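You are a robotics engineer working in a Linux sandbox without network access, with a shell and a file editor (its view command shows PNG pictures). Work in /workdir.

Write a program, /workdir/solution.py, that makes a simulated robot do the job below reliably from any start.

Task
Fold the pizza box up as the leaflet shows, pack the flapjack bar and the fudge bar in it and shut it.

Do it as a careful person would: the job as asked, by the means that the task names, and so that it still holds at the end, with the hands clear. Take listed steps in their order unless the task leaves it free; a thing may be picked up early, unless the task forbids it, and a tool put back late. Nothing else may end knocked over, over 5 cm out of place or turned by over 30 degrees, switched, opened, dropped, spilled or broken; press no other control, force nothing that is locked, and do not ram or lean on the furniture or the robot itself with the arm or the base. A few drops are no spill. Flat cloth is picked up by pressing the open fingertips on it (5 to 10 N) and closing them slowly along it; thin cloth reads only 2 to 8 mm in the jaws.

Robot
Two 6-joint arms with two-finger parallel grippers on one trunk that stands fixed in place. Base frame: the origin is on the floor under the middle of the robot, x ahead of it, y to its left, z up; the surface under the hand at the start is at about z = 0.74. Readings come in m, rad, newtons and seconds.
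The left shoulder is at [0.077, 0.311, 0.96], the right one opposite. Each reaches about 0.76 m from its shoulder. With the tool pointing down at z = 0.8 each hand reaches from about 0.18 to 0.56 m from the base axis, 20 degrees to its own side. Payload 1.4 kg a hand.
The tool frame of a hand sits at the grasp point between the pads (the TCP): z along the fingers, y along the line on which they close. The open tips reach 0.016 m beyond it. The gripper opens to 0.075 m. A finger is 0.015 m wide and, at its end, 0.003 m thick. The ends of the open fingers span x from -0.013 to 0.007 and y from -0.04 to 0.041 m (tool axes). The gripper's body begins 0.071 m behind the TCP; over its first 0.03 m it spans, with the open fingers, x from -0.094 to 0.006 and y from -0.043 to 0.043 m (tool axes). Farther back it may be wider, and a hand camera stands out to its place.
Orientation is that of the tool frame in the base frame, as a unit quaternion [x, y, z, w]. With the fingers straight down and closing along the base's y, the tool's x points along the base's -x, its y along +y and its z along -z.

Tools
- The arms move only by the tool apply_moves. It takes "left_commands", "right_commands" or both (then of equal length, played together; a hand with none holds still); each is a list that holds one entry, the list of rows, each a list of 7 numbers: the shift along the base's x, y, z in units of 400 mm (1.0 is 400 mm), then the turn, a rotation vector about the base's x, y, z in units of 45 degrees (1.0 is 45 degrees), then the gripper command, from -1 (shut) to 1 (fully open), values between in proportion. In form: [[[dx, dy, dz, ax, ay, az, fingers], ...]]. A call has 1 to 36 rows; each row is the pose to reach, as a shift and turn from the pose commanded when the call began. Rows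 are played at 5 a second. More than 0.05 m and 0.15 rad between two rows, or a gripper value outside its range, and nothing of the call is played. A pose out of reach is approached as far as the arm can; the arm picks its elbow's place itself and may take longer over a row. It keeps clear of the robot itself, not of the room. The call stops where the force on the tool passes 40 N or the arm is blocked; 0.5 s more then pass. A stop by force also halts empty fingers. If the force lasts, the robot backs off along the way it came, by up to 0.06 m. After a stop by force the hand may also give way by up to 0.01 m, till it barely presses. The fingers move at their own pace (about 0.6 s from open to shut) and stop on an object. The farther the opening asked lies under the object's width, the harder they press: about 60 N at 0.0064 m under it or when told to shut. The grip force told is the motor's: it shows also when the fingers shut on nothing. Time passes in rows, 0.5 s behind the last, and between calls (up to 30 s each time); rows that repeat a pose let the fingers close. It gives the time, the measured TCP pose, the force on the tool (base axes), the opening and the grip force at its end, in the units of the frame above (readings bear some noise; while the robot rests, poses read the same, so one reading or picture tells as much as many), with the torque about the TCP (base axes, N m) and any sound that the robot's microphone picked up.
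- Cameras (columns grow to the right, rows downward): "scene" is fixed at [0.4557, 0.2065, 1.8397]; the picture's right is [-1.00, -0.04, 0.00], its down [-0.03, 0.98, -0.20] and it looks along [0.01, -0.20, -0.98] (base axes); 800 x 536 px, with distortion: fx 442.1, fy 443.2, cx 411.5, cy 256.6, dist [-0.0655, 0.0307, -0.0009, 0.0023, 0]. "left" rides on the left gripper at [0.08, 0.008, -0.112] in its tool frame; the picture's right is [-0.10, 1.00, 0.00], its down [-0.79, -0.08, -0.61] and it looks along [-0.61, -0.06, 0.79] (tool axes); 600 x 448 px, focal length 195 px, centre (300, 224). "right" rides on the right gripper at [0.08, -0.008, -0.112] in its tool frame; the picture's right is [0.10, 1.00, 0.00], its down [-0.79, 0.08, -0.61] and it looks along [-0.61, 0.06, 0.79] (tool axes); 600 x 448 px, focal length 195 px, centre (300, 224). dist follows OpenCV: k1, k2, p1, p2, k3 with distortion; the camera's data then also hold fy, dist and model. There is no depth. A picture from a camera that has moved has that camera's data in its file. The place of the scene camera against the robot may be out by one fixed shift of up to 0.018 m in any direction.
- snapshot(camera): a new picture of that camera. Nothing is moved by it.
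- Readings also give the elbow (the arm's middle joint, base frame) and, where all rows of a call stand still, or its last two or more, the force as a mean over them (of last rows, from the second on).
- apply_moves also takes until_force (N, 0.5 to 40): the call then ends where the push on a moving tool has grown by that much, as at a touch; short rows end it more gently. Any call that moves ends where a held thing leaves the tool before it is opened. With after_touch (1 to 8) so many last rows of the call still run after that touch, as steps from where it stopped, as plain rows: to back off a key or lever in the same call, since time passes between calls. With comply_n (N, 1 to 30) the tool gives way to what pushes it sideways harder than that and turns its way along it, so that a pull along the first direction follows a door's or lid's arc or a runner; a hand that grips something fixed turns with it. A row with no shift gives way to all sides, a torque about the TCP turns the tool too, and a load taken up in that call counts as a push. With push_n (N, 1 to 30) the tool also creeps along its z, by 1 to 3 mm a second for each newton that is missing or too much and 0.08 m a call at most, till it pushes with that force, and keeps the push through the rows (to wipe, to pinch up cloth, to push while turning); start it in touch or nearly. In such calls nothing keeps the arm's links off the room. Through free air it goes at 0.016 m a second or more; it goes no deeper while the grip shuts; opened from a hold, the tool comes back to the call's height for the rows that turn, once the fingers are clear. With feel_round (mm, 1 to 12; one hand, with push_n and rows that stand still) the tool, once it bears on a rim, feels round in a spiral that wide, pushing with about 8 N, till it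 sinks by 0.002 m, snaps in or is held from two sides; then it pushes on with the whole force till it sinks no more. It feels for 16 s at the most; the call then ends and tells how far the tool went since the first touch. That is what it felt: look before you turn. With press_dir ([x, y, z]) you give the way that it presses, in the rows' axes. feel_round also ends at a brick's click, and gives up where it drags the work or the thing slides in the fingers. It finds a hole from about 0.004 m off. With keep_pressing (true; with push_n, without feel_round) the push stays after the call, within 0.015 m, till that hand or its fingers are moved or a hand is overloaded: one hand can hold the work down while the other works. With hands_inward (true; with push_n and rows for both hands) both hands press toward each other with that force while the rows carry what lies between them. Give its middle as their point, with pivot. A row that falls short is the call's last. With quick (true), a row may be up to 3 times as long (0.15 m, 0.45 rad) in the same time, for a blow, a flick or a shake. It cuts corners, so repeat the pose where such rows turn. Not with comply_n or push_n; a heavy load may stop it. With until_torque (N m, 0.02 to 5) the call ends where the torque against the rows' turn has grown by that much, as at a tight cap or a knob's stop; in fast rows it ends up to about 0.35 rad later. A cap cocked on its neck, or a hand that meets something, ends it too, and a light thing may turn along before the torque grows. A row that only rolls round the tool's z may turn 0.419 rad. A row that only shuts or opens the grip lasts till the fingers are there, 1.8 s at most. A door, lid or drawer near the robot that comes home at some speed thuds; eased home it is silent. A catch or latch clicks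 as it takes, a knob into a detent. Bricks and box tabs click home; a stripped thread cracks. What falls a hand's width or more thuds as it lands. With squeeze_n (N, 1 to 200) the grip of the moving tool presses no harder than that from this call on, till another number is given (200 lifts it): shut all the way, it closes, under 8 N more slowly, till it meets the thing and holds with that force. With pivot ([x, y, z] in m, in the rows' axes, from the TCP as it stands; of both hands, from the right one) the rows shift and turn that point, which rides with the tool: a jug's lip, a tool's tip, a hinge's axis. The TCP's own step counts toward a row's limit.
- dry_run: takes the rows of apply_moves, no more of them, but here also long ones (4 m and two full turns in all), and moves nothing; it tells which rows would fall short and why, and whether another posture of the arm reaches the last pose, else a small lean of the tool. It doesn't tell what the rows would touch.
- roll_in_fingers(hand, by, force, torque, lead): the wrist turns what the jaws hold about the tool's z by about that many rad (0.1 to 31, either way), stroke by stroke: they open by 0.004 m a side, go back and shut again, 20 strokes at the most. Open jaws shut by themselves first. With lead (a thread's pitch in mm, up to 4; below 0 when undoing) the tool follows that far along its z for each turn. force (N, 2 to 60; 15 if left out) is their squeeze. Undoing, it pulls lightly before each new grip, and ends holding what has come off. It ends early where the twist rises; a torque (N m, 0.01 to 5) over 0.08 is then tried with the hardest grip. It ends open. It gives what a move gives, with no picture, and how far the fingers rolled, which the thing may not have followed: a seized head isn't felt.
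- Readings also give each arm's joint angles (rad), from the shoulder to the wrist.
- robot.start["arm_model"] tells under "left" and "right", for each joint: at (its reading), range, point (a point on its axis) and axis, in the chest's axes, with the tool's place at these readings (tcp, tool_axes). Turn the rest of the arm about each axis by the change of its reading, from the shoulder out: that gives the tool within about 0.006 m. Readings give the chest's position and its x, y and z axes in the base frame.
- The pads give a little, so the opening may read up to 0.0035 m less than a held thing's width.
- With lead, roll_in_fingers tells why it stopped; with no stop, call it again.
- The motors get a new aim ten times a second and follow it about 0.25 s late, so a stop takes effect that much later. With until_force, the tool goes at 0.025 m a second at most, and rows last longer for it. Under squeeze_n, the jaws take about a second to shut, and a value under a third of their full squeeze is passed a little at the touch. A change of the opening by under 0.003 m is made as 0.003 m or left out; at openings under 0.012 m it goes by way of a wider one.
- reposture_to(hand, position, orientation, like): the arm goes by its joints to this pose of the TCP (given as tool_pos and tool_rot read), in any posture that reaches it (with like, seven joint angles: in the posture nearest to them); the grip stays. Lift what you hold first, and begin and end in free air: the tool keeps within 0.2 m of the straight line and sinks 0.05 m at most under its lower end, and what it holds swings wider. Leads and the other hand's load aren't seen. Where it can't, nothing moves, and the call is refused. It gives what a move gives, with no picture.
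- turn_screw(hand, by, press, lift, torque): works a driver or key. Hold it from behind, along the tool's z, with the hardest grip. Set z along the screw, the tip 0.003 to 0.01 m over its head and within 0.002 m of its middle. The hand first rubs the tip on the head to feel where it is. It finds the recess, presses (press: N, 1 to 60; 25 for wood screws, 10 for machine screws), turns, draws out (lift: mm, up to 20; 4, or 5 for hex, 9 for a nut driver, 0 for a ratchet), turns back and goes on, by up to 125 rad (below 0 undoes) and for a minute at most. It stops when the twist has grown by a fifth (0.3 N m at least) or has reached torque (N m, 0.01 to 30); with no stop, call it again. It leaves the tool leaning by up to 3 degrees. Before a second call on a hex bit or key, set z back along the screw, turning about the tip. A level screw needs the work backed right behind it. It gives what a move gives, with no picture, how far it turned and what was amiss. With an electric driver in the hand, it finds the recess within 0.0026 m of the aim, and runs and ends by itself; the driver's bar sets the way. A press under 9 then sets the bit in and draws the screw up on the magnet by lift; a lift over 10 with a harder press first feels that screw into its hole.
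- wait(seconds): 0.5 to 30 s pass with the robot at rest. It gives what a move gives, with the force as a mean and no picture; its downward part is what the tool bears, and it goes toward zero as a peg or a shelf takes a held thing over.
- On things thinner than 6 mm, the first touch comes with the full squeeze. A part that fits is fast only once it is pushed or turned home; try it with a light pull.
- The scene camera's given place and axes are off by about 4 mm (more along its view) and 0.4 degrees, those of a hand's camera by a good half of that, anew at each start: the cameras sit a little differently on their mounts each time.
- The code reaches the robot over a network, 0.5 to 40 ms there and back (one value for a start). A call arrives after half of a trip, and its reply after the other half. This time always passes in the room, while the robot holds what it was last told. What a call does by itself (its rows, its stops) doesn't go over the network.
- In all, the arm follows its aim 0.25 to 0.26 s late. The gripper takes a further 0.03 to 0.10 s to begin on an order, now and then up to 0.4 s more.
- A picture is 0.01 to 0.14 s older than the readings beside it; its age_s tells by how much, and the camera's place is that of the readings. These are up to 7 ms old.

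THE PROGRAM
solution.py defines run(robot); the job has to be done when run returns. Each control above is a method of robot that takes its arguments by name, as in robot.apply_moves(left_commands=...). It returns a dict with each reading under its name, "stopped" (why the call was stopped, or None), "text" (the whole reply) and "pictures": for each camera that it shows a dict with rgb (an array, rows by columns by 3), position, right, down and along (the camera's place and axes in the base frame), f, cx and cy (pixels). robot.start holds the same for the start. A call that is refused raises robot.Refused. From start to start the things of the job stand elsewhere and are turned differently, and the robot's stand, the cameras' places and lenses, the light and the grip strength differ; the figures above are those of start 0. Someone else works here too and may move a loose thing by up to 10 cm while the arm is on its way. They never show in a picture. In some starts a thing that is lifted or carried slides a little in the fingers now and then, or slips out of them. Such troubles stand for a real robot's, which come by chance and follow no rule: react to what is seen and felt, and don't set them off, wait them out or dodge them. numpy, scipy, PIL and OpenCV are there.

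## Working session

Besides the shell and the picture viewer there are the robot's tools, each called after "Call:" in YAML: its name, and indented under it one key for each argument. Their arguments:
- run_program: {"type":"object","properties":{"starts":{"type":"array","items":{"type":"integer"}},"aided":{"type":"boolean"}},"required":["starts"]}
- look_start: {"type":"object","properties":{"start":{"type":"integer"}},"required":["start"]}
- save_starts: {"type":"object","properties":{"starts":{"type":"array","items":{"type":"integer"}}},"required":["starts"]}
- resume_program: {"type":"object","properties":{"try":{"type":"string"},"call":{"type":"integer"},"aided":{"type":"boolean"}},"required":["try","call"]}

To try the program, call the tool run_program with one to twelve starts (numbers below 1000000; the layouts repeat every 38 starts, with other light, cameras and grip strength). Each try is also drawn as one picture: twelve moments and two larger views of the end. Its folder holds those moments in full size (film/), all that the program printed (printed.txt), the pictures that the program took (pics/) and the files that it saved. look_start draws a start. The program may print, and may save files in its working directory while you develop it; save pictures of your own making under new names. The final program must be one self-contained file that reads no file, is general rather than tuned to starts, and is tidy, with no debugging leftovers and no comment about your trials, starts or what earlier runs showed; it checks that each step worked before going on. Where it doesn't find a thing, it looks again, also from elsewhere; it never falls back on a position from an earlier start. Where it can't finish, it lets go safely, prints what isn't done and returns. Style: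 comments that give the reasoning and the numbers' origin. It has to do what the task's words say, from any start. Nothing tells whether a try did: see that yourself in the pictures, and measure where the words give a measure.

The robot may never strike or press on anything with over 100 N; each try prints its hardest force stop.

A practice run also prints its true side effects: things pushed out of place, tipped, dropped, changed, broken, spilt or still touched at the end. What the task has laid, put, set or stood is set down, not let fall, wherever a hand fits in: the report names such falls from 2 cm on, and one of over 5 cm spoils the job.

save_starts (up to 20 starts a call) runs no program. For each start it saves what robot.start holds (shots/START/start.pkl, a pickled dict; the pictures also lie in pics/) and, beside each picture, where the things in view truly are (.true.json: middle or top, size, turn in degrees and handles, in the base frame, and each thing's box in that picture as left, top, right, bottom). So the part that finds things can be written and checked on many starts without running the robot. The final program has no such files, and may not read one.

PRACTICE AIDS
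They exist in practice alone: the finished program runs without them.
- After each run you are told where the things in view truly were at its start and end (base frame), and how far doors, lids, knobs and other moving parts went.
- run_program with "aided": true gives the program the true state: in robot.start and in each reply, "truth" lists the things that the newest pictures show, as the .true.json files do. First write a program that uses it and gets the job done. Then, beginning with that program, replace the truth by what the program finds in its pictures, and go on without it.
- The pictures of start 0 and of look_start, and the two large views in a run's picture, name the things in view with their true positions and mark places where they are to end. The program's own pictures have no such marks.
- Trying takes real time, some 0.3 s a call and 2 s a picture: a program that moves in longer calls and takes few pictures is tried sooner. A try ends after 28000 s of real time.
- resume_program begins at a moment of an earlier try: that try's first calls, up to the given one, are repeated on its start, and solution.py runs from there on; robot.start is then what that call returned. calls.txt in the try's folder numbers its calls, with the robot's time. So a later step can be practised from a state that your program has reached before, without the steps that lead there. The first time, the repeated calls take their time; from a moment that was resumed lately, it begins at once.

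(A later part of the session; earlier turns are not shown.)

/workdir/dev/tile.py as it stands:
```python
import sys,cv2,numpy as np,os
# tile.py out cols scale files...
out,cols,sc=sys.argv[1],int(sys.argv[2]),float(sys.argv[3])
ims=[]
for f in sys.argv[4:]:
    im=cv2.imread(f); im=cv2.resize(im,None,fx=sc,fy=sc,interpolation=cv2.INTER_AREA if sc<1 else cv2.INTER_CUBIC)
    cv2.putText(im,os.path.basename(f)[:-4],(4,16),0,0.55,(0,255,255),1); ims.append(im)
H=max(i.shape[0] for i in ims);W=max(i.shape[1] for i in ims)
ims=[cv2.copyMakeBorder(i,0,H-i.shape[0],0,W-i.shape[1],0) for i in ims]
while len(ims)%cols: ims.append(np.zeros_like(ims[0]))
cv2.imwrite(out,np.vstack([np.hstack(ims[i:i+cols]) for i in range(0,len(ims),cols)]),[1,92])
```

```bash
cd /workdir; cat dev/dbg.py dev/e.py dev/off.py dev/t10.py dev/ck.py dev/brief.sh dev/show.sh dev/mk.sh
```

```text
import pickle,builtins,os,time
np.set_printoptions(suppress=True,linewidth=200,precision=1)
_f=open('out.txt','w')
def log(*a): builtins.print(*a,file=_f,flush=True)
def I(v): return ','.join('%.0f'%x for x in np.ravel(v)).replace('-0','0')
def I1(v): return ','.join('%.1f'%x for x in np.ravel(v))
def tdict(r): return {t['name'].replace('pizza box ',''):t for t in r.get('truth',[])}
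def tang(r):
    T=tdict(r); return {n:T[m]['now'] for n,m in TRUE.items() if m in T}
def truth_state(r):
    T=tdict(r)
    if 'pizza box' not in T: return None
    c=np.array(T['pizza box']['centre'])*1000; a=T['pizza box']['yaw']-90
    st=State([c[0],c[1],740],rot(Z,a),tang(r)); st.tilt=T['pizza box']['tilt']
    A=[];Bq=[]
    for n in('front','back','side+','side-'):
        if TRUE[n] in T: A.append([*PANELS[n][1],0]); Bq.append(np.array(T[TRUE[n]]['pivot'])*1000)
    if len(A)>=3 and st.tilt<1:
        A=np.array(A+[[0,0,0]]);Bq=np.array(Bq+[c]); a=A[:,0]+1j*A[:,1]; b=Bq[:,0]+1j*Bq[:,1]
        th=np.angle(((b-b.mean())*np.conj(a-a.mean())).sum()); cc=b.mean()-a.mean()*np.exp(1j*th)
        st.c[:2]=cc.real,cc.imag; st.R=turn([0,0,th])
    return st
_was={}
def tstr(r):
    st=truth_state(r); out=[]
    for k,v in tang(r).items():
        if abs(v-_was.get(k,0))>=1.5: out.append('%s=%.0f'%(k,v)); _was[k]=v
    if st:
        B=np.r_[st.c[:2],azimuth(st.R[:,0])]
        if (abs(B-_was.get('B',0))>[4,4,2]).any(): out.append('B'+I(B)); _was['B']=B
        if st.tilt: out.append('TILT%s'%st.tilt)
    return ' '.join(out)
def rep(b,h,tag='',at=None):
    st=b.est.box(); me=b.here(h); aim=b.aim[h]; at=aim.at if at is None else at
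    loc=lambda p:(p-st.c)@st.R
    log(tag,h[0],I(loc(me.point(at))),'err',I(loc(me.point(at))-loc(aim.point(at)) if getattr(b,'err_t',0)!=b.last['time_s'] else -b.err@st.R),'F',I(np.array(b.last[h+'_force'])@st.R),'w%.0f/%.0f'%(b.width(h),b.last[h+'_finger_force']),'|',tstr(b.last))
def draw(st,vw,sc=1):
    im=cv2.resize(vw.pic['rgb'][...,::-1],None,fx=sc,fy=sc); A=measure(st,vw,st.frames(),3)
    if A is None: return im
    E,q,n,idx,sil,ppm,d,good=A
    for qq,s,g in zip(q,sil,good): cv2.circle(im,tuple(int(x) for x in (qq+0.5)*sc),1,((255,0,0) if s else (255,255,0)) if g else (0,0,255),-1)
    return im
_STD=('stops so far','stopped in row','time_s','left_','right_','chest','right joints','left joints')
def _note(s):
    s.calls=getattr(s,'calls',0)+1
    x=[l for l in s.last['text'].split('\n') if not l.startswith(_STD)]
    if x or s.last['stopped']: log('   !!',(s.last['stopped'] or '')[11:75],[l.replace('hand out of reach, approached as far as the arm can','OOR')[:130] for l in x])
Body.note=_note
_cnt=[0]
def use_truth(b,r=None,sd=0.5):
    st=truth_state(r or b.last)
    if st is None: return
    for i,v,d in((0,st.c[0],sd),(1,st.c[1],sd),(5,np.radians(azimuth(st.R[:,0])),sd/100)): b.est.put(i,v,d)
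    for n,a in tang(r or b.last).items(): b.est.expect(n,a,0.3)
def peek(b,name,tag='',truth=True,ranges=(20,14,9,6,4,3)):
    vw=b.look(name)
    if truth: use_truth(b,b.shot)
    ok=b.est.see(vw,ranges); _cnt[0]+=1
    im=draw(b.est.box(),vw); cv2.putText(im,tag,(150,16),0,0.55,(0,255,255),1)
    cv2.imwrite('v%02d_%s.jpg'%(_cnt[0],name),im); log('  v%d'%_cnt[0],'' if ok else 'FAIL',tstr(b.shot))
    return vw
def save(b,name):
    d={k:v for k,v in b.__dict__.items() if k not in('robot','last','shot')}; est=d.pop('est'); aim=d.pop('aim'); d['room']=d['room'].__dict__
    pickle.dump((d,est.__dict__,{h:a.__dict__ for h,a in aim.items()}),open('ck_%s.pkl'%name,'wb')); log('CHECKPOINT',name,'t',b.last['time_s'])
def load(robot,path,cls=None):
    cls=cls or Body; b=cls.__new__(cls); d,e,aim=pickle.load(open(path,'rb')); b.__dict__.update(d); b.robot=robot; b.last=robot.start
    r=Room.__new__(Room); r.__dict__.update(b.room); b.room=r
    b.est=Belief.__new__(Belief); b.est.__dict__.update(e); b.aim={}
    for h,a in aim.items(): b.aim[h]=Pt.__new__(Pt); b.aim[h].__dict__.update(a)
    return b
def BP(b,u,v,z=0): st=b.est.box(); return st.c+st.R@[u,v,z]
def axes(h,p,z,y,sign=0):
    z=unit(z); y=unit(y-z*(y@z)); best=None
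    for s in ((1,-1) if not sign else (sign,)):
        R=np.array([cross(s*y,z),s*y,z]).T; m=abs(inverse(h,p,R)[5])
        if best is None or m<best[0]: best=(m,R,s)
    return best[1],best[2]
def lean(d,deg): return -Z*np.cos(np.radians(deg))+unit(d)*np.sin(np.radians(deg))
def calib(b,h,u=0,v=0):
    p=BP(b,u,v,110); az=azimuth(p-shoulder(h)); r=np.linalg.norm((p-shoulder(h))[:2]); t=np.clip((r-380)/5,0,40)
    b.go(h,Pt(p,pointing(az,t,-35),75),free=True); peek(b,h,ranges=(30,20,12,8,5,4,3))
    b.go(h,Pt(p-30*Z,pointing(az,t+5,35),75),free=True); peek(b,h)
def away(b,h):
    p=b.aim[h].point(); q=shoulder(h)+heading(SIDE[h]*0)*260; q[2]=930
    b.go(h,b.aim[h].but(Z*max(0,860-p[2]),f=(0,0,0)),Pt(q,pointing(0),b.aim[h].w),free=True)
LAY=pickle.load(open('/workdir/dev/layouts.pkl','rb')); LAY[14]['edge']=(0,175); LAY[29]['edge']=(-45,172); LAY[34]['edge']=(-45,122); LAY[27]['edge']=(-45,125)
def aided(robot):
    b=Body(robot); L=LAY[int(os.getcwd().split('start')[-1])%38]; b.room=Room(L['edge'],L['leaf'],dict(L['bars']))
    b.est.x[:2]=L['box'][:2]; b.est.x[5]=np.radians(L['box'][2]); use_truth(b)
    for h in HANDS: b.travel(h,rest_pose(h))
    return b
def fmt(r): return '%.0f:'%r[0]+','.join(x[0] if isinstance(x,str) else '%.0f'%x for x in r[1])
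def calib(b,h,u=0,v=0):
    p=BP(b,u,v,110); az=azimuth(p-shoulder(h)); r=np.linalg.norm((p-shoulder(h))[:2]); t=np.clip((r-380)/5,0,40)
    b.travel(h,Pt(p,pointing(az,t,-35),75)); peek(b,h,ranges=(30,20,12,8,5,4,3))
    b.travel(h,Pt(p-30*Z,pointing(az,t+5,35),75)); peek(b,h)
def probe(b,name,how):
    crease,L,_=FLAPS[name]; h=how[0]; make_way(b,OTHER[h]); b.travel(h,Jaws(b.est.box(),crease,*how).pin(15,0,OPEN,up=30)); d=OPEN-7-L; peek(b,h)
    for squeeze in(4,7,11):
      out=[]
      for lean0 in(-2,-3.5,-5):
        use_truth(b); J=Jaws(b.est.box(),crease,*how); a0=bend(truth_state(b.last),name)
        above=J.pin(d,lean0,OPEN,up=12); b.go(h,above,step=15,free=True,squeeze_n=200)
        off=(above.point()-b.here(h).point(above.at))*[1,1,0]
        rows=b.path(h,[J.pin(d,lean0,OPEN,up=-3).but(off*0.7)],step=12); rows+=rows[-1:]+between(rows[-1],J.pin(d,lean0,OPEN,20,up=-3),12); rows+=rows[-1:]
        rows+=between(rows[-1],J.pin(d,lean0,68,20,50,up=-3),2.7); rows+=rows[-1:]*3
        b.play({h:rows},again=2,squeeze_n=squeeze); w=b.width(h); f=b.last[h+'_finger_force']; T=np.array(b.last[h+'_ft_torque'])@J.axis
        b.play({h:[J.pin(d,l,68,20,50,up=-3) for l in(lean0+5,7,7)]},again=2)
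        out.append('[%s T%.1f w%.0f/%.0f -> w%.0f/%.0f a%.0f>%.0f]'%(lean0,T,w,f,b.width(h),b.last[h+'_finger_force'],a0,bend(truth_state(b.last),name)))
        b.go(h,J.pin(d,3,OPEN,5),above,step=15,squeeze_n=200)
      log('sq',squeeze,*out)
    b.go(h,J.pin(d,0,OPEN,up=50))
def run(robot):
    b=aided(robot); k=int(os.getcwd().split('start')[-1])
    for h in HANDS: calib(b,h,u=60*(h=='left')); make_way(b,h)
    for name,how in {14:[('side-',['left',1,31,-20]),('side-',['right',1,0,0]),('inner',['left',1,0,0])],26:[('side-',['right',-1,0,0]),('side+',['right',1,19,-32]),('inner',['right',1,6,-14])]}[k]:
        log(name,how); probe(b,name,how)
import pickle,glob,json,sys,time
exec(''.join(open(f).read() for f in sorted(glob.glob('/workdir/src/[a-y]_*.py'))))
np.set_printoptions(suppress=True,linewidth=200,precision=1)
I=lambda v:','.join('%.0f'%x for x in np.ravel(v))
LAY=pickle.load(open('/workdir/dev/layouts.pkl','rb')); LAY[14]['edge']=(0,175); LAY[29]['edge']=(-45,172); LAY[34]['edge']=(-45,122); LAY[27]['edge']=(-45,125)
class R0: pass
def body(k):
    r=R0(); r.start=pickle.load(open(f'/workdir/shots/{k}/start.pkl','rb')); b=Body(r); L=LAY[k]; b.room=Room(L['edge'],L['leaf'],dict(L['bars']))
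    b.est.x[:2]=L['box'][:2]; b.est.x[5]=np.radians(L['box'][2]); b.aim={h:rest_pose(h) for h in HANDS}; return b
def fmt(r): return '%.0f:'%r[0]+','.join(x[0] if isinstance(x,str) else '%.0f'%x for x in r[1])
exec(open('/workdir/dev/off.py').read())
b=body(int(sys.argv[1])); b.room.bars={}
for p in sys.argv[2:]:
    st=placed(b.est.box(),*eval(p)); t=time.time(); out=[]
    for n in('side-','side+'): out.append(n+' '+fmt(plan_pinch(b,st,n))); st.ang[n]=76
    for n in('fear-','fear+','bear-','bear+'):
        r=plan_ear(b,st,n); out.append(n+' '+fmt(r)[:4]); st.ang[n]=82
    out.append('in '+fmt(plan_pinch(b,st,'inner'))); st.ang.update(top=10,inner=5)
    r=plan_roll(b,st); out.append('roll '+fmt(r)+' '+I(r[2] or 0))
    print(p,' | '.join(out),'%.0fs'%(time.time()-t))
import sys,re,glob
d=sorted(glob.glob('/workdir/runs/%s_*'%sys.argv[1]))
for r in d:
    calls=[l.split() for l in open(r+'/calls.txt')]; out=[]
    for n,t in re.findall(r'CHECKPOINT (\S+) t ([\d.]+)',open(r+'/out.txt').read()):
        out.append('%s=%s'%(n,[c[0] for c in calls if c[0].isdigit() and abs(float(c[1])-float(t))<0.06][-1]))
    print(r.split('/')[-1],*out)
cd /workdir; for d in runs/$1_*; do echo "== ${d##*start}"; grep -v '^  v[0-9]* *$' $d/out.txt; grep -A3 Error $d/printed.txt | tail -2; done
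# show.sh [cols scale pattern]: log and pictures of the newest run
cd /workdir; d=$(ls -dt runs/* | head -1); cat $d/out.txt; tail -5 $d/printed.txt | cut -c1-300; f=$(ls $d/v*.jpg 2>/dev/null | tail -n ${3:-6}); [ -n "$f" ] && python3 dev/tile.py view/a.jpg ${1:-3} ${2:-0.8} $f
cd /workdir; cat src/[a-y]_*.py dev/dbg.py dev/e.py > solution.py; python3 -c "import ast;ast.parse(open('solution.py').read())"
```

```bash
cd /workdir; cat src/c_see.py src/c_tour.py
```

```text
ANC=np.zeros((len(NAMES),len(HINGES)))
for _i,_n in enumerate(NAMES):
    while PANELS[_n][0]: ANC[_i,HINGES.index(_n)]=1; _n=PANELS[_n][0]
def bil(im,q):
    return cv2.remap(im,q[...,0].astype(np.float32),q[...,1].astype(np.float32),cv2.INTER_LINEAR,borderMode=cv2.BORDER_REPLICATE)
class View:
    def __init__(s,pic,hue=25.):
        s.pic=pic; p,s.R=cam_of(pic); s.p=p*1000
        im=cv2.GaussianBlur(pic['rgb'].astype(np.float32),(0,0),0.7)+4
        a=np.log(im[...,0]/im[...,1]); b=np.log(im[...,1]/im[...,2])
        s.h,s.sat,s.val=np.degrees(np.arctan2(a,b)),np.hypot(a,b),im.max(-1); s.sethue(hue)
        s.lum=np.log(im[...,:2].mean(-1)+6)
    def sethue(s,hue):
        s.hue=hue; d=s.h-hue
        s.card=(ramp(d,-34,-10)*ramp(-d,-27,-13)*ramp(s.sat,0.14,0.28)*ramp(s.val,45,80)).astype(np.float32)
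        s.grey=(1-ramp(s.sat,0.12,0.2)*ramp(s.val,45,75)).astype(np.float32)
    def px(s,P): return pix(s.pic,(P-s.p)@s.R)
    def inside(s,q,m=2):
        H,W=s.card.shape; return (q[...,0]>m)&(q[...,0]<W-1-m)&(q[...,1]>m)&(q[...,1]<H-1-m)
class State:
    def __init__(s,c,R,ang=None): s.c=np.array(c,float); s.R=np.array(R); s.ang={n:0. for n in HINGES}; s.ang.update(ang or {})
    def copy(s): return State(s.c,s.R,s.ang)
    def frames(s): return {n:(s.R@R,s.c+s.R@t) for n,(R,t) in frames(s.ang).items()}
def outline(st,vw,F=None):
    "edge samples that show in this view"
    F=F or st.frames(); idx=SAMP[:,0].astype(int)
    Rs=np.array([F[n][0] for n in NAMES])[idx]; ts=np.array([F[n][1] for n in NAMES])[idx]
    P=ts+Rs[:,:,0]*SAMP[:,1:2]+Rs[:,:,1]*SAMP[:,2:3]; Tn=Rs[:,:,0]*SAMP[:,3:4]+Rs[:,:,1]*SAMP[:,4:5]
    N=Rs[:,:,2]; O=np.cross(Tn,N); D=P-vw.p; dist=np.linalg.norm(D,axis=1)
    M=np.cross(Tn,D); M/=np.linalg.norm(M,axis=1)[:,None]+1e-9; M*=np.where((M*O).sum(1)<0,-1,1)[:,None]
    ok=(D@vw.R[:,2]>0.25*dist)&vw.inside(vw.px(P))
    P,Tn,N,O,D,dist,M,idx=(x[ok] for x in(P,Tn,N,O,D,dist,M,idx))
    H=hits(F,vw.p,D-0.6*O); H[idx,np.arange(len(idx))]=np.inf
    ok=H.min(0)>1-4/dist
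    E=P+N*np.sign((N*M).sum(1))[:,None]*THICK/2
    gap=np.maximum(3.5,3*dist/vw.pic['f'])
    Hb=hits(F,vw.p,E+M*gap[:,None]-vw.p); behind=Hb.min(0); bi=Hb.argmin(0)
    Nb=np.array([F[n][0][:,2] for n in NAMES])[bi]
    sil=~np.isfinite(behind)
    ok&=sil|(abs((Nb*N).sum(1))<0.9)|((behind-1)*dist>25)
    E,Tn,M,idx,sil=(x[ok] for x in(E,Tn,M,idx,sil))
    q=vw.px(E); t=vw.px(E+Tn*0.5)-q; tl=np.linalg.norm(t,axis=1); t/=tl[:,None]+1e-9
    n=np.c_[t[:,1],-t[:,0]]; n*=np.sign(((vw.px(E+M*0.5)-q)*n).sum(1))[:,None]
    return E,q,t,n,idx,sil,tl*2
def _ridges(step=6.):
    out=[]
    def add(panel,a,b,flat):
        a,b=np.array(a,float),np.array(b,float); L=np.linalg.norm(b-a); k=max(1,int(L/step))
        for s in (np.arange(k)+0.5)/k: out.append((NAMES.index(panel),*(a+(b-a)*s),*((b-a)/L),flat))
    for s,n in((1,'+'),(-1,'-')):
        add('base',(85.6,32*s),(85.6,62*s),('front',))
        add('base',(-85,86.6*s),(85,86.6*s),('side'+n,)); add('lid',(-305,82*s),(-155,82*s),('wing'+n,))
        add('front',(95,88.3*s),(142,88.3*s),('front','side'+n,'fear'+n)); add('back',(-95,88.3*s),(-142,88.3*s),('back','side'+n,'bear'+n))
        add('side'+n,(88.2,92*s),(88.2,134*s),('fear'+n,)); add('side'+n,(-88.2,92*s),(-88.2,134*s),('bear'+n,))
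    add('base',(-91.6,-82),(-91.6,82),('back',)); add('back',(-144.6,-78),(-144.6,78),('lid',)); add('lid',(-317.6,-73),(-317.6,73),('flap',))
    return np.array([o[:5] for o in out]),np.array([[n in o[5] for n in HINGES] for o in out])
RIDGE,RFLAT=_ridges()
def creases(st,vw,F):
    ok=~(RFLAT&(abs(np.array([st.ang[n] for n in HINGES]))>8)).any(1); S=RIDGE[ok]; idx=S[:,0].astype(int)
    Rs=np.array([F[n][0] for n in NAMES])[idx]; ts=np.array([F[n][1] for n in NAMES])[idx]
    P=ts+Rs[:,:,0]*S[:,1:2]+Rs[:,:,1]*S[:,2:3]+Rs[:,:,2]*THICK/2; Tn=Rs[:,:,0]*S[:,3:4]+Rs[:,:,1]*S[:,4:5]
    D=P-vw.p; dist=np.linalg.norm(D,axis=1)
    ok=(D@vw.R[:,2]>0.25*dist)&vw.inside(vw.px(P))&(-(D*Rs[:,:,2]).sum(1)>0.3*dist)&(dist<1.6*vw.pic['f'])
    ok[ok]=hits(F,vw.p,D[ok]).min(0)>0.999
    P,Tn,idx=P[ok],Tn[ok],idx[ok]
    q=vw.px(P); t=vw.px(P+Tn*0.5)-q; tl=np.linalg.norm(t,axis=1); t/=tl[:,None]+1e-9
    return P,q,t,np.c_[t[:,1],-t[:,0]],idx,np.zeros(len(q),bool),tl*2
def match_crease(vw,q,t,n,rng):
    s=np.arange(-rng-5,rng+6.); Q=q[:,None,None]+n[:,None,None]*s[None,:,None,None]+t[:,None,None]*np.arange(-4,5,2.)[None,None,:,None]
    Q=Q.reshape(len(q),-1,2); get=lambda im:bil(im,Q).reshape(len(q),len(s),5).mean(2)
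    C,L=get(vw.card),get(vw.lum); sh=lambda A,k:A[:,5+k:A.shape[1]-5+k]
    mid=(sh(L,-1)+2*sh(L,0)+sh(L,1))/4; a,b=(sh(L,-5)+sh(L,-4))/2-mid,(sh(L,5)+sh(L,4))/2-mid
    r=(a+b)/2*np.minimum(sh(C,-5),sh(C,5)); ss=s[5:-5]
    k=np.clip(r.argmax(1),1,len(ss)-2); i=np.arange(len(q)); both=np.minimum(a,b)[i,k]
    a,b,c=r[i,k-1],r[i,k],r[i,k+1]; den=a-2*b+c
    d=ss[k]+np.clip(np.where(den<-1e-6,0.5*(a-c)/np.minimum(den,-1e-6),0),-1,1)
    return d,(b>0.035)&(both>0.02)&(b>=a)&(b>=c)&vw.inside(q+n*d[:,None],6)
def measure(st,vw,F,rng):
    E,q,t,n,idx,sil,ppm=outline(st,vw,F)
    if len(q)<3: return None
    A=[E,q,n,idx,sil,ppm,*match(vw,q,t,n,sil,rng)]
    if rng<=12:
        E,q,t,n,idx,sil,ppm=creases(st,vw,F)
        if len(q): A=[np.concatenate(x) for x in zip(A,[E,q,n,idx,sil,ppm,*match_crease(vw,q,t,n,rng)])]
    return A
def match(vw,q,t,n,sil,rng):
    s=np.arange(-rng-3,rng+4.); Q=q[:,None,None]+n[:,None,None]*s[None,:,None,None]+t[:,None,None]*np.array([-1.5,0,1.5])[None,None,:,None]
    Q=Q.reshape(len(q),-1,2); get=lambda im:bil(im,Q).reshape(len(q),len(s),3).mean(2)
    C,L,G=get(vw.card),get(vw.lum),get(vw.grey)
    sh=lambda A,k:A[:,3+k:A.shape[1]-3+k]
    step=(sh(C,-3)+2*sh(C,-2)+3*sh(C,-1)-3*sh(C,1)-2*sh(C,2)-sh(C,3))/6
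    step*=1-np.maximum(sh(G,2),sh(G,3))*0.9
    inner=np.minimum(abs(sh(L,-2)+2*sh(L,-1)-2*sh(L,1)-sh(L,2))/3/0.15,3)**0.5*np.minimum(sh(C,-3),sh(C,3))*0.6
    r=np.where(sil[:,None],step,inner); ss=s[3:-3]
    k=np.clip((r*np.exp(-0.25*(ss/rng)**2)).argmax(1),1,len(ss)-2); i=np.arange(len(q))
    a,b,c=r[i,k-1],r[i,k],r[i,k+1]; den=a-2*b+c
    d=ss[k]+np.clip(np.where(den<-1e-6,0.5*(a-c)/np.minimum(den,-1e-6),0),-1,1)
    good=(b>np.where(sil,0.4,0.35))&vw.inside(q+n*d[:,None],4)&(b>=a)&(b>=c)
    return d,good
NB=6+len(HINGES)
def box_state(y): return State(y[:3],turn(y[3:6]),dict(zip(HINGES,np.degrees(y[6:NB]))))
def box_from(y): return State(y[:3],turn([y[3],y[4],0])@turn([0,0,y[5]]),dict(zip(HINGES,np.degrees(y[6:NB]))))
def fit(vw,y0,C,p0,R0,pivot,ranges,start=None):
    """y: box place, tilt and yaw, creases, camera shift and turn about the pivot; prior y0, C"""
    y=y0.copy() if start is None else start.copy(); L=np.linalg.cholesky(C+np.eye(len(y))*1e-12); A=np.eye(len(y)); share=count=miss=0
    for rng in ranges:
        st=box_from(y); dR=turn(y[NB+3:]); vw.R=dR@R0; vw.p=pivot+y[NB:NB+3]+dR@(p0-pivot)
        F=st.frames(); M=measure(st,vw,F,rng)
        if M is None: break
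        E,q,n,idx,sil,ppm,d,good=M; seen=bil(vw.grey,(q+n*2)[None])[0]<0.5
        count=int((good&(abs(d)<1.5)).sum()); share=(good&(abs(d)<1.5)&sil).sum()/max((sil&seen).sum(),1)
        miss=int((sil&seen&~(good&(abs(d)<2))).sum())
        vw.hit=np.bincount(idx[good&(abs(d)<2)],minlength=len(NAMES)); vw.all=np.bincount(idx[seen],minlength=len(NAMES))
        if good.sum()<8: break
        E,q,n,idx,sil,d,ppm=(x[good] for x in(E,q,n,idx,sil,d,ppm))
        ax=np.array([F[k][0]@cross([*PANELS[k][2],0],Z) for k in HINGES]); pv=np.array([F[k][1]+F[k][0]@[*PANELS[k][1],0] for k in HINGES])
        g=np.stack([((vw.px(E+e*0.2)-q)*n).sum(1)*5 for e in np.eye(3)],1)
        J=np.c_[g,np.cross(E-st.c,g),(np.cross(ax[None],E[:,None]-pv[None])*g[:,None]).sum(2)*ANC[idx],-g,-np.cross(E-pivot-y[NB:NB+3],g)]@L
        w=np.where(sil,1,0.4)*np.clip(ppm*5/6,0.1,1)/(1.5**2+(0.7*np.linalg.norm(g,axis=1))**2)*min(1,6/rng)
        x0=np.linalg.solve(L,y-y0); x=np.zeros(len(y))
        for c in (1.0,0.7,0.5,0.4):
            ww=w/(1+((d-J@x)/max(c*rng,1.2))**2)**2; A=J.T@(J*ww[:,None])+np.eye(len(y))
            x=np.linalg.solve(A,J.T@(ww*d)-x0)
        y=y+L@x
    dR=turn(y[NB+3:]); vw.R=dR@R0; vw.p=pivot+y[NB:NB+3]+dR@(p0-pivot)
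    vw.count,vw.share=count,share; vw.score=count-0.5*miss-0.7*np.sum(np.linalg.solve(L,y-y0)**2)
    return y,L@np.linalg.inv(A)@L.T
# ---------------------------------------------------------------- finding things in the scene picture
CELL = 4.0
MAP_X, MAP_Y = np.arange(-100, 1000, CELL), np.arange(-800, 600, CELL)
BAR = np.array([110.0, 48.0, 17.0])
SHEET = np.array([420.0, 135.0, 265.0])


def band(vw, hue, half, sat):
    """How surely each pixel has this hue (degrees, in View's sense) and at least this saturation."""
    return (ramp(-abs(wrap(vw.h - hue)), -half - 6, -half + 6) * ramp(vw.sat, 0.7 * sat, 1.2 * sat) * ramp(vw.val, 35, 60)).astype(np.float32)


def colours(vw):
    return {'table': band(vw, vw.hue - 58, 32, 0.16), 'floor': band(vw, vw.hue + 34, 15, 0.33) * (1 - ramp(vw.sat, 0.8, 1.0)).astype(np.float32),
            'flapjack': band(vw, 82, 14, 0.85), 'fudge': band(vw, -130, 22, 0.38),
            'white': ((1 - ramp(vw.sat, 0.13, 0.2)) * ramp(vw.val, 105, 140)).astype(np.float32)}


def lookup(vw, image, P):
    """The image's values at points of the room; 0 outside the picture."""
    flat = P.reshape(-1, P.shape[-2], 3)
    q = vw.px(flat)
    return (bil(image, q) * (vw.inside(q) & ((flat - vw.p) @ vw.R[:, 2] > 30))).reshape(P.shape[:-1]).astype(np.float32)


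def from_above(vw, image, z=TABLE):
    x, y = np.meshgrid(MAP_X, MAP_Y, indexing='ij')
    return lookup(vw, image, np.stack([x, y, 0 * x + z], -1))


def stencil(polygons, yaw, half):
    out = np.zeros((2 * half + 1, 2 * half + 1), np.uint8)
    for P in polygons:
        q = (np.asarray(P) @ rot(Z, yaw)[:2, :2].T / CELL + half)[:, ::-1]
        cv2.fillPoly(out, [np.round(q * 16).astype(np.int32)], 1, shift=4)
    return out.astype(np.float32)


def best_place(score_at, yaws):
    best = (-np.inf,)
    for yaw in yaws:
        s = score_at(yaw)
        i, j = np.unravel_index(s.argmax(), s.shape)
        best = max(best, (float(s[i, j]), MAP_X[i], MAP_Y[j], float(yaw)))
    return best


def correlate(image, kernel):
    return cv2.filter2D(image, -1, kernel, borderType=cv2.BORDER_CONSTANT)


def find_blank(vw):
    """Share of the flat blank that shows, and its place and heading: card inside the outline, none around it."""
    C = colours(vw)
    card, bare = from_above(vw, vw.card), from_above(vw, np.maximum(C['table'], C['floor']))

    def score(yaw):
        inner = stencil(POLY, yaw, 100)
        rim = cv2.dilate(inner, np.ones((9, 9), np.uint8)) - inner
        return (correlate(card - 2 * bare, inner) - correlate(card, rim)) / inner.sum()

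    rough = best_place(score, np.arange(0, 360, 8))
    return best_place(score, rough[3] + np.arange(-6, 7, 1.5))


def rectangle(a, b):
    return [[(a / 2, b / 2), (-a / 2, b / 2), (-a / 2, -b / 2), (a / 2, -b / 2)]]


def find_bar(vw, name):
    """A bar shows as a frame of its own colour round a white label."""
    C = colours(vw)
    own, white = (from_above(vw, C[k], TABLE + 13) for k in (name, 'white'))

    def score(yaw):
        label, whole, wider = (stencil(rectangle(BAR[0] + a, BAR[1] + b), yaw, 20) for a, b in ((-26, -18), (0, 0), (30, 30)))
        frame = whole - label
        return np.minimum(correlate(own, (2 * frame - label - 0.7 * (wider - whole)) / frame.sum()) / 2,
                          correlate(white, label / label.sum()) + 0.5)

    rough = best_place(score, np.arange(0, 180, 10))
    return best_place(score, rough[3] + np.arange(-8, 9, 2))


def find_edge(vw):
    """The table's near edge as (heading of its inward normal, distance from the origin): table beyond, floor before."""
    C = colours(vw)
    table, floor = from_above(vw, C['table']), from_above(vw, C['floor'])
    x, y = np.meshgrid(MAP_X, MAP_Y, indexing='ij')
    near = (np.hypot(x - 300, y) < 600)
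    best = (-np.inf,)
    for az in np.arange(-90, 90, 0.5):
        n = heading(az)
        k = ((x * n[0] + y * n[1])[near] / 2 + 500).astype(int)
        a, b = (np.convolve(np.bincount(k, m[near], 1100), np.ones(20))[:1100] for m in (table, floor))
        s = np.minimum(a[20:] - a[:-20], 2 * (b[:-20] - b[20:]))
        best = max(best, (float(s.max()), float(az), (s.argmax() + 1 - 500) * 2.0))
    return best


def find_leaflet(vw):
    """Middle of the sheet's foot and the heading in which it leans back: white within its outline, none outside."""
    C = colours(vw)
    image = cv2.GaussianBlur(C['white'] - C['table'] - 0.3 * vw.card, (0, 0), 1.0)
    a, b = np.linspace(-0.47, 0.47, 14), np.linspace(0.04, 0.96, 8)

    def outline_points(m):
        s, t = m / SHEET[0], m / 297
        return np.r_[np.c_[a, 0 * a - t], np.c_[0 * b + 0.5 + s, b], np.c_[0 * b - 0.5 - s, b]]

    def score(poses, m):
        def at(ab):
            back = np.c_[np.cos(np.radians(poses[:, 2])), np.sin(np.radians(poses[:, 2]))][:, None]
            xy = poses[:, None, :2] + back * ab[:, 1:] * SHEET[1] + back[..., ::-1] * [-1, 1] * ab[:, :1] * SHEET[0]
            return lookup(vw, image, np.dstack([xy, 0 * xy[..., 0] + TABLE + ab[:, 1] * SHEET[2]]))
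        return (at(outline_points(-m)) - at(outline_points(m))).mean(1) + 0.5 * at(outline_points(-60)).mean(1)

    def grid(*ranges):
        return np.stack(np.meshgrid(*ranges), -1).reshape(-1, 3)

    poses = grid(np.arange(250, 900, 25.), np.arange(-650, 400, 25.), np.arange(-100, 60, 8.))
    found = []
    for pose in poses[np.argsort(-score(poses, 25))[:12]]:
        for step, m in ((6, 12), (2, 5)):
            r = np.arange(-3, 4.) * step
            near = pose + grid(r, r, r / 4)
            s = score(near, m)
            pose = near[s.argmax()]
        found.append((float(s.max()), *pose))
    return max(found)
```

```bash
cd /workdir; ls view runs | tail -60; cat runs/030_start26/out.txt | tail -50; ls runs/030_start26
```

```text
runs:
003_start4
004_start4
005_start2
006_start2
007_start2
008_start10
008_start2
009_start2
010_start2
011_start2
012_start2
013_start2
014_start2
015_start2
016_start2
017_start2
018_start2
019_start2
020_start2
021_start2
022_start2
023_start2
024_start2
025_start0
025_start20
025_start27
025_start9
026_start27
026_start29
027_start29
028_start14
028_start26
029_start14
029_start26
029_start29
030_start14
030_start26
031_start14
031_start26

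view:
a.jpg
a.png
m0.jpg
m1.jpg
m2.jpg
m3.jpg
tmpl.png
CHECKPOINT ears t 241.5
inner 11:r,1,6,-14
  v27  
catch r 138,5,-2 err 3,-2,-2 F -1,1,16 w60/7 | 
d2 40,37,60 r 137,4,-8 err -6,-2,-5 F -2,2,20 w40/0 | 
  v28  fear-=75
catch r 141,12,-2 err 2,5,-1 F 3,-3,18 w64/12 | 
d6 40,33,63 r 140,8,-5 err 1,2,-2 F -2,0,16 w50/0 | top=4
  v29  B396,-144,90
catch r 138,4,-1 err 2,-2,-1 F 1,-1,17 w61/11 | 
d3 40,33,61 r 141,3,-4 err -1,-4,0 F -2,2,20 w53/7 | top=24 inner=15
  v30  top=6 inner=1 fear-=73 B396,-148,90
catch r 136,6,-1 err 1,-1,-1 F 3,-2,17 w63/10 | 
d5 40,30,62 r 140,4,-4 err 0,-2,-1 F -2,1,22 w53/3 | top=25 inner=16
  v31  top=7 inner=5
CHECKPOINT inner t 290.6
roll 7:l,1,8,-10,-45 -20,39,12,5,-46
hold r -24,42,-1 err -4,3,-3 F 0,1,22 w0/40 | 
  v32  
70 l 149,10,77 err 2,2,-1 F 3,2,-1 w0/41 | front=37 top=22 inner=16
130 l 73,10,94 err -7,2,5 F 7,7,1 w0/41 | front=87 top=20 inner=14 fear+=92 fear-=91
  v33  
   !!  ['left OOR: row 10 (row 10: the arm would meet the other arm; short by 0.015 m and 0.052 rad)']
185 l 61,22,47 err 9,14,-10 F -2,-1,10 w0/41 | front=98 top=38 inner=26 side+=72 side-=72 fear+=124 fear-=124
   !!  ['left OOR: row 1 (row 1: the arm would meet the other arm; short by 0.027 m and 0.087 rad)']
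185 l 47,8,62 err -5,0,6 F 1,1,16 w0/40 | inner=33 side+=73 side-=73 fear+=127 fear-=126
  v34  
CHECKPOINT curl t 313.6
CHECKPOINT curl t 313.6
open l 39,3,67 err -13,-6,10 F 3,3,10 w75/1 | inner=37 side-=75 fear+=131 fear-=130
  v35  
wall l 84,9,31 err -10,-1,-5 F 6,0,8 w57/12 | 
wall l 89,8,34 err -5,-1,-2 F -1,-3,3 w46/3 | inner=39 fear+=129
  v36  
230 l 83,4,49 err -10,-3,22 F 10,4,10 w30/11 | fear+=131
  v37  
270 l 64,3,49 err -29,-4,23 F 1,-2,9 w12/10 | front=116 top=41 inner=30 side+=53 side-=53 fear+=156 fear-=156
270 l 61,3,49 err -33,-4,23 F 0,-5,8 w2/2 | front=121 top=33 inner=21 side+=49 side-=49 fear+=158 fear-=158
  v38  
hard l 60,4,48 err -54,-6,37 F 1,-3,7 w0/41 | front=123 top=31 side+=45 side-=45
_width: 0.0
right_finger_force: 41.0
right_joint angles: [0.239, 0.511, 0.0, 2.185, 0.267, 1.435, 0.696]
right_elbow: [0.2051, -0.2649, 1.1902]
chest position: [-0.0002, 0.0002, 0.9598]
chest axes: [[1.0, 0.0, 0.0003], [0.0, 1.0, -0.0002], [-0.0003, 0.0002, 1.0]]
stops so far: 1, the hardest at 40 N
  v39  
  v40  front=100 top=24 inner=23 side+=56 side-=57 fear+=120 fear-=120
CHECKPOINT roll t 334.6
calls.txt
ck_curl.pkl
ck_ears.pkl
ck_inner.pkl
ck_roll.pkl
ck_sides.pkl
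film
film.png
out.txt
pics
printed.txt
solution.py
v01_left.jpg
v02_left.jpg
v03_right.jpg
v04_right.jpg
v05_right.jpg
v06_right.jpg
v07_right.jpg
v08_right.jpg
v09_right.jpg
v10_right.jpg
v11_right.jpg
v12_right.jpg
v13_right.jpg
v14_right.jpg
v15_right.jpg
v16_right.jpg
v17_right.jpg
v18_right.jpg
v19_left.jpg
v20_left.jpg
v21_left.jpg
v22_left.jpg
v23_right.jpg
v24_right.jpg
v25_right.jpg
v26_right.jpg
v27_right.jpg
v28_right.jpg
v29_right.jpg
v30_right.jpg
v31_right.jpg
v32_left.jpg
v33_left.jpg
v34_left.jpg
v35_left.jpg
v36_left.jpg
v37_left.jpg
v38_left.jpg
v39_left.jpg
v40_left.jpg
```

View /workdir/start0/pics/000_scene.png

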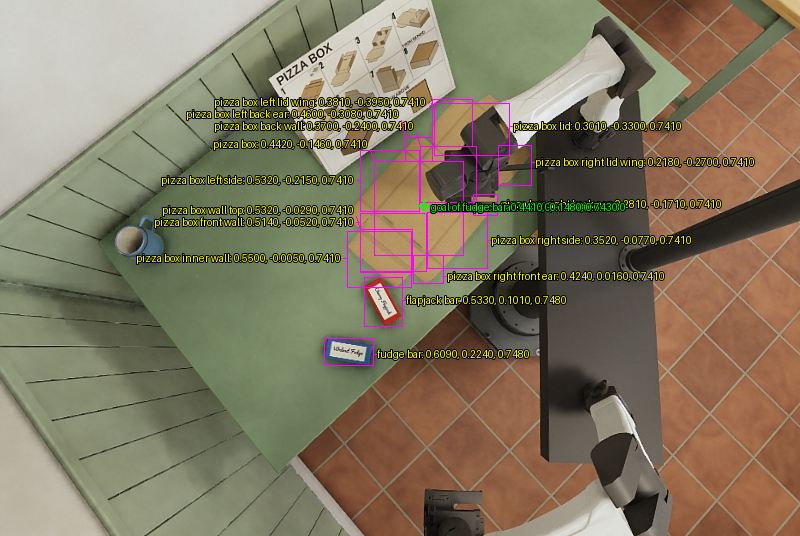

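```bash
cd /workdir; python3 dev/tile.py view/a.jpg 3 0.8 runs/030_start26/v3[2-9]_left.jpg runs/030_start26/v40_left.jpg
```

```text
(no output)
```

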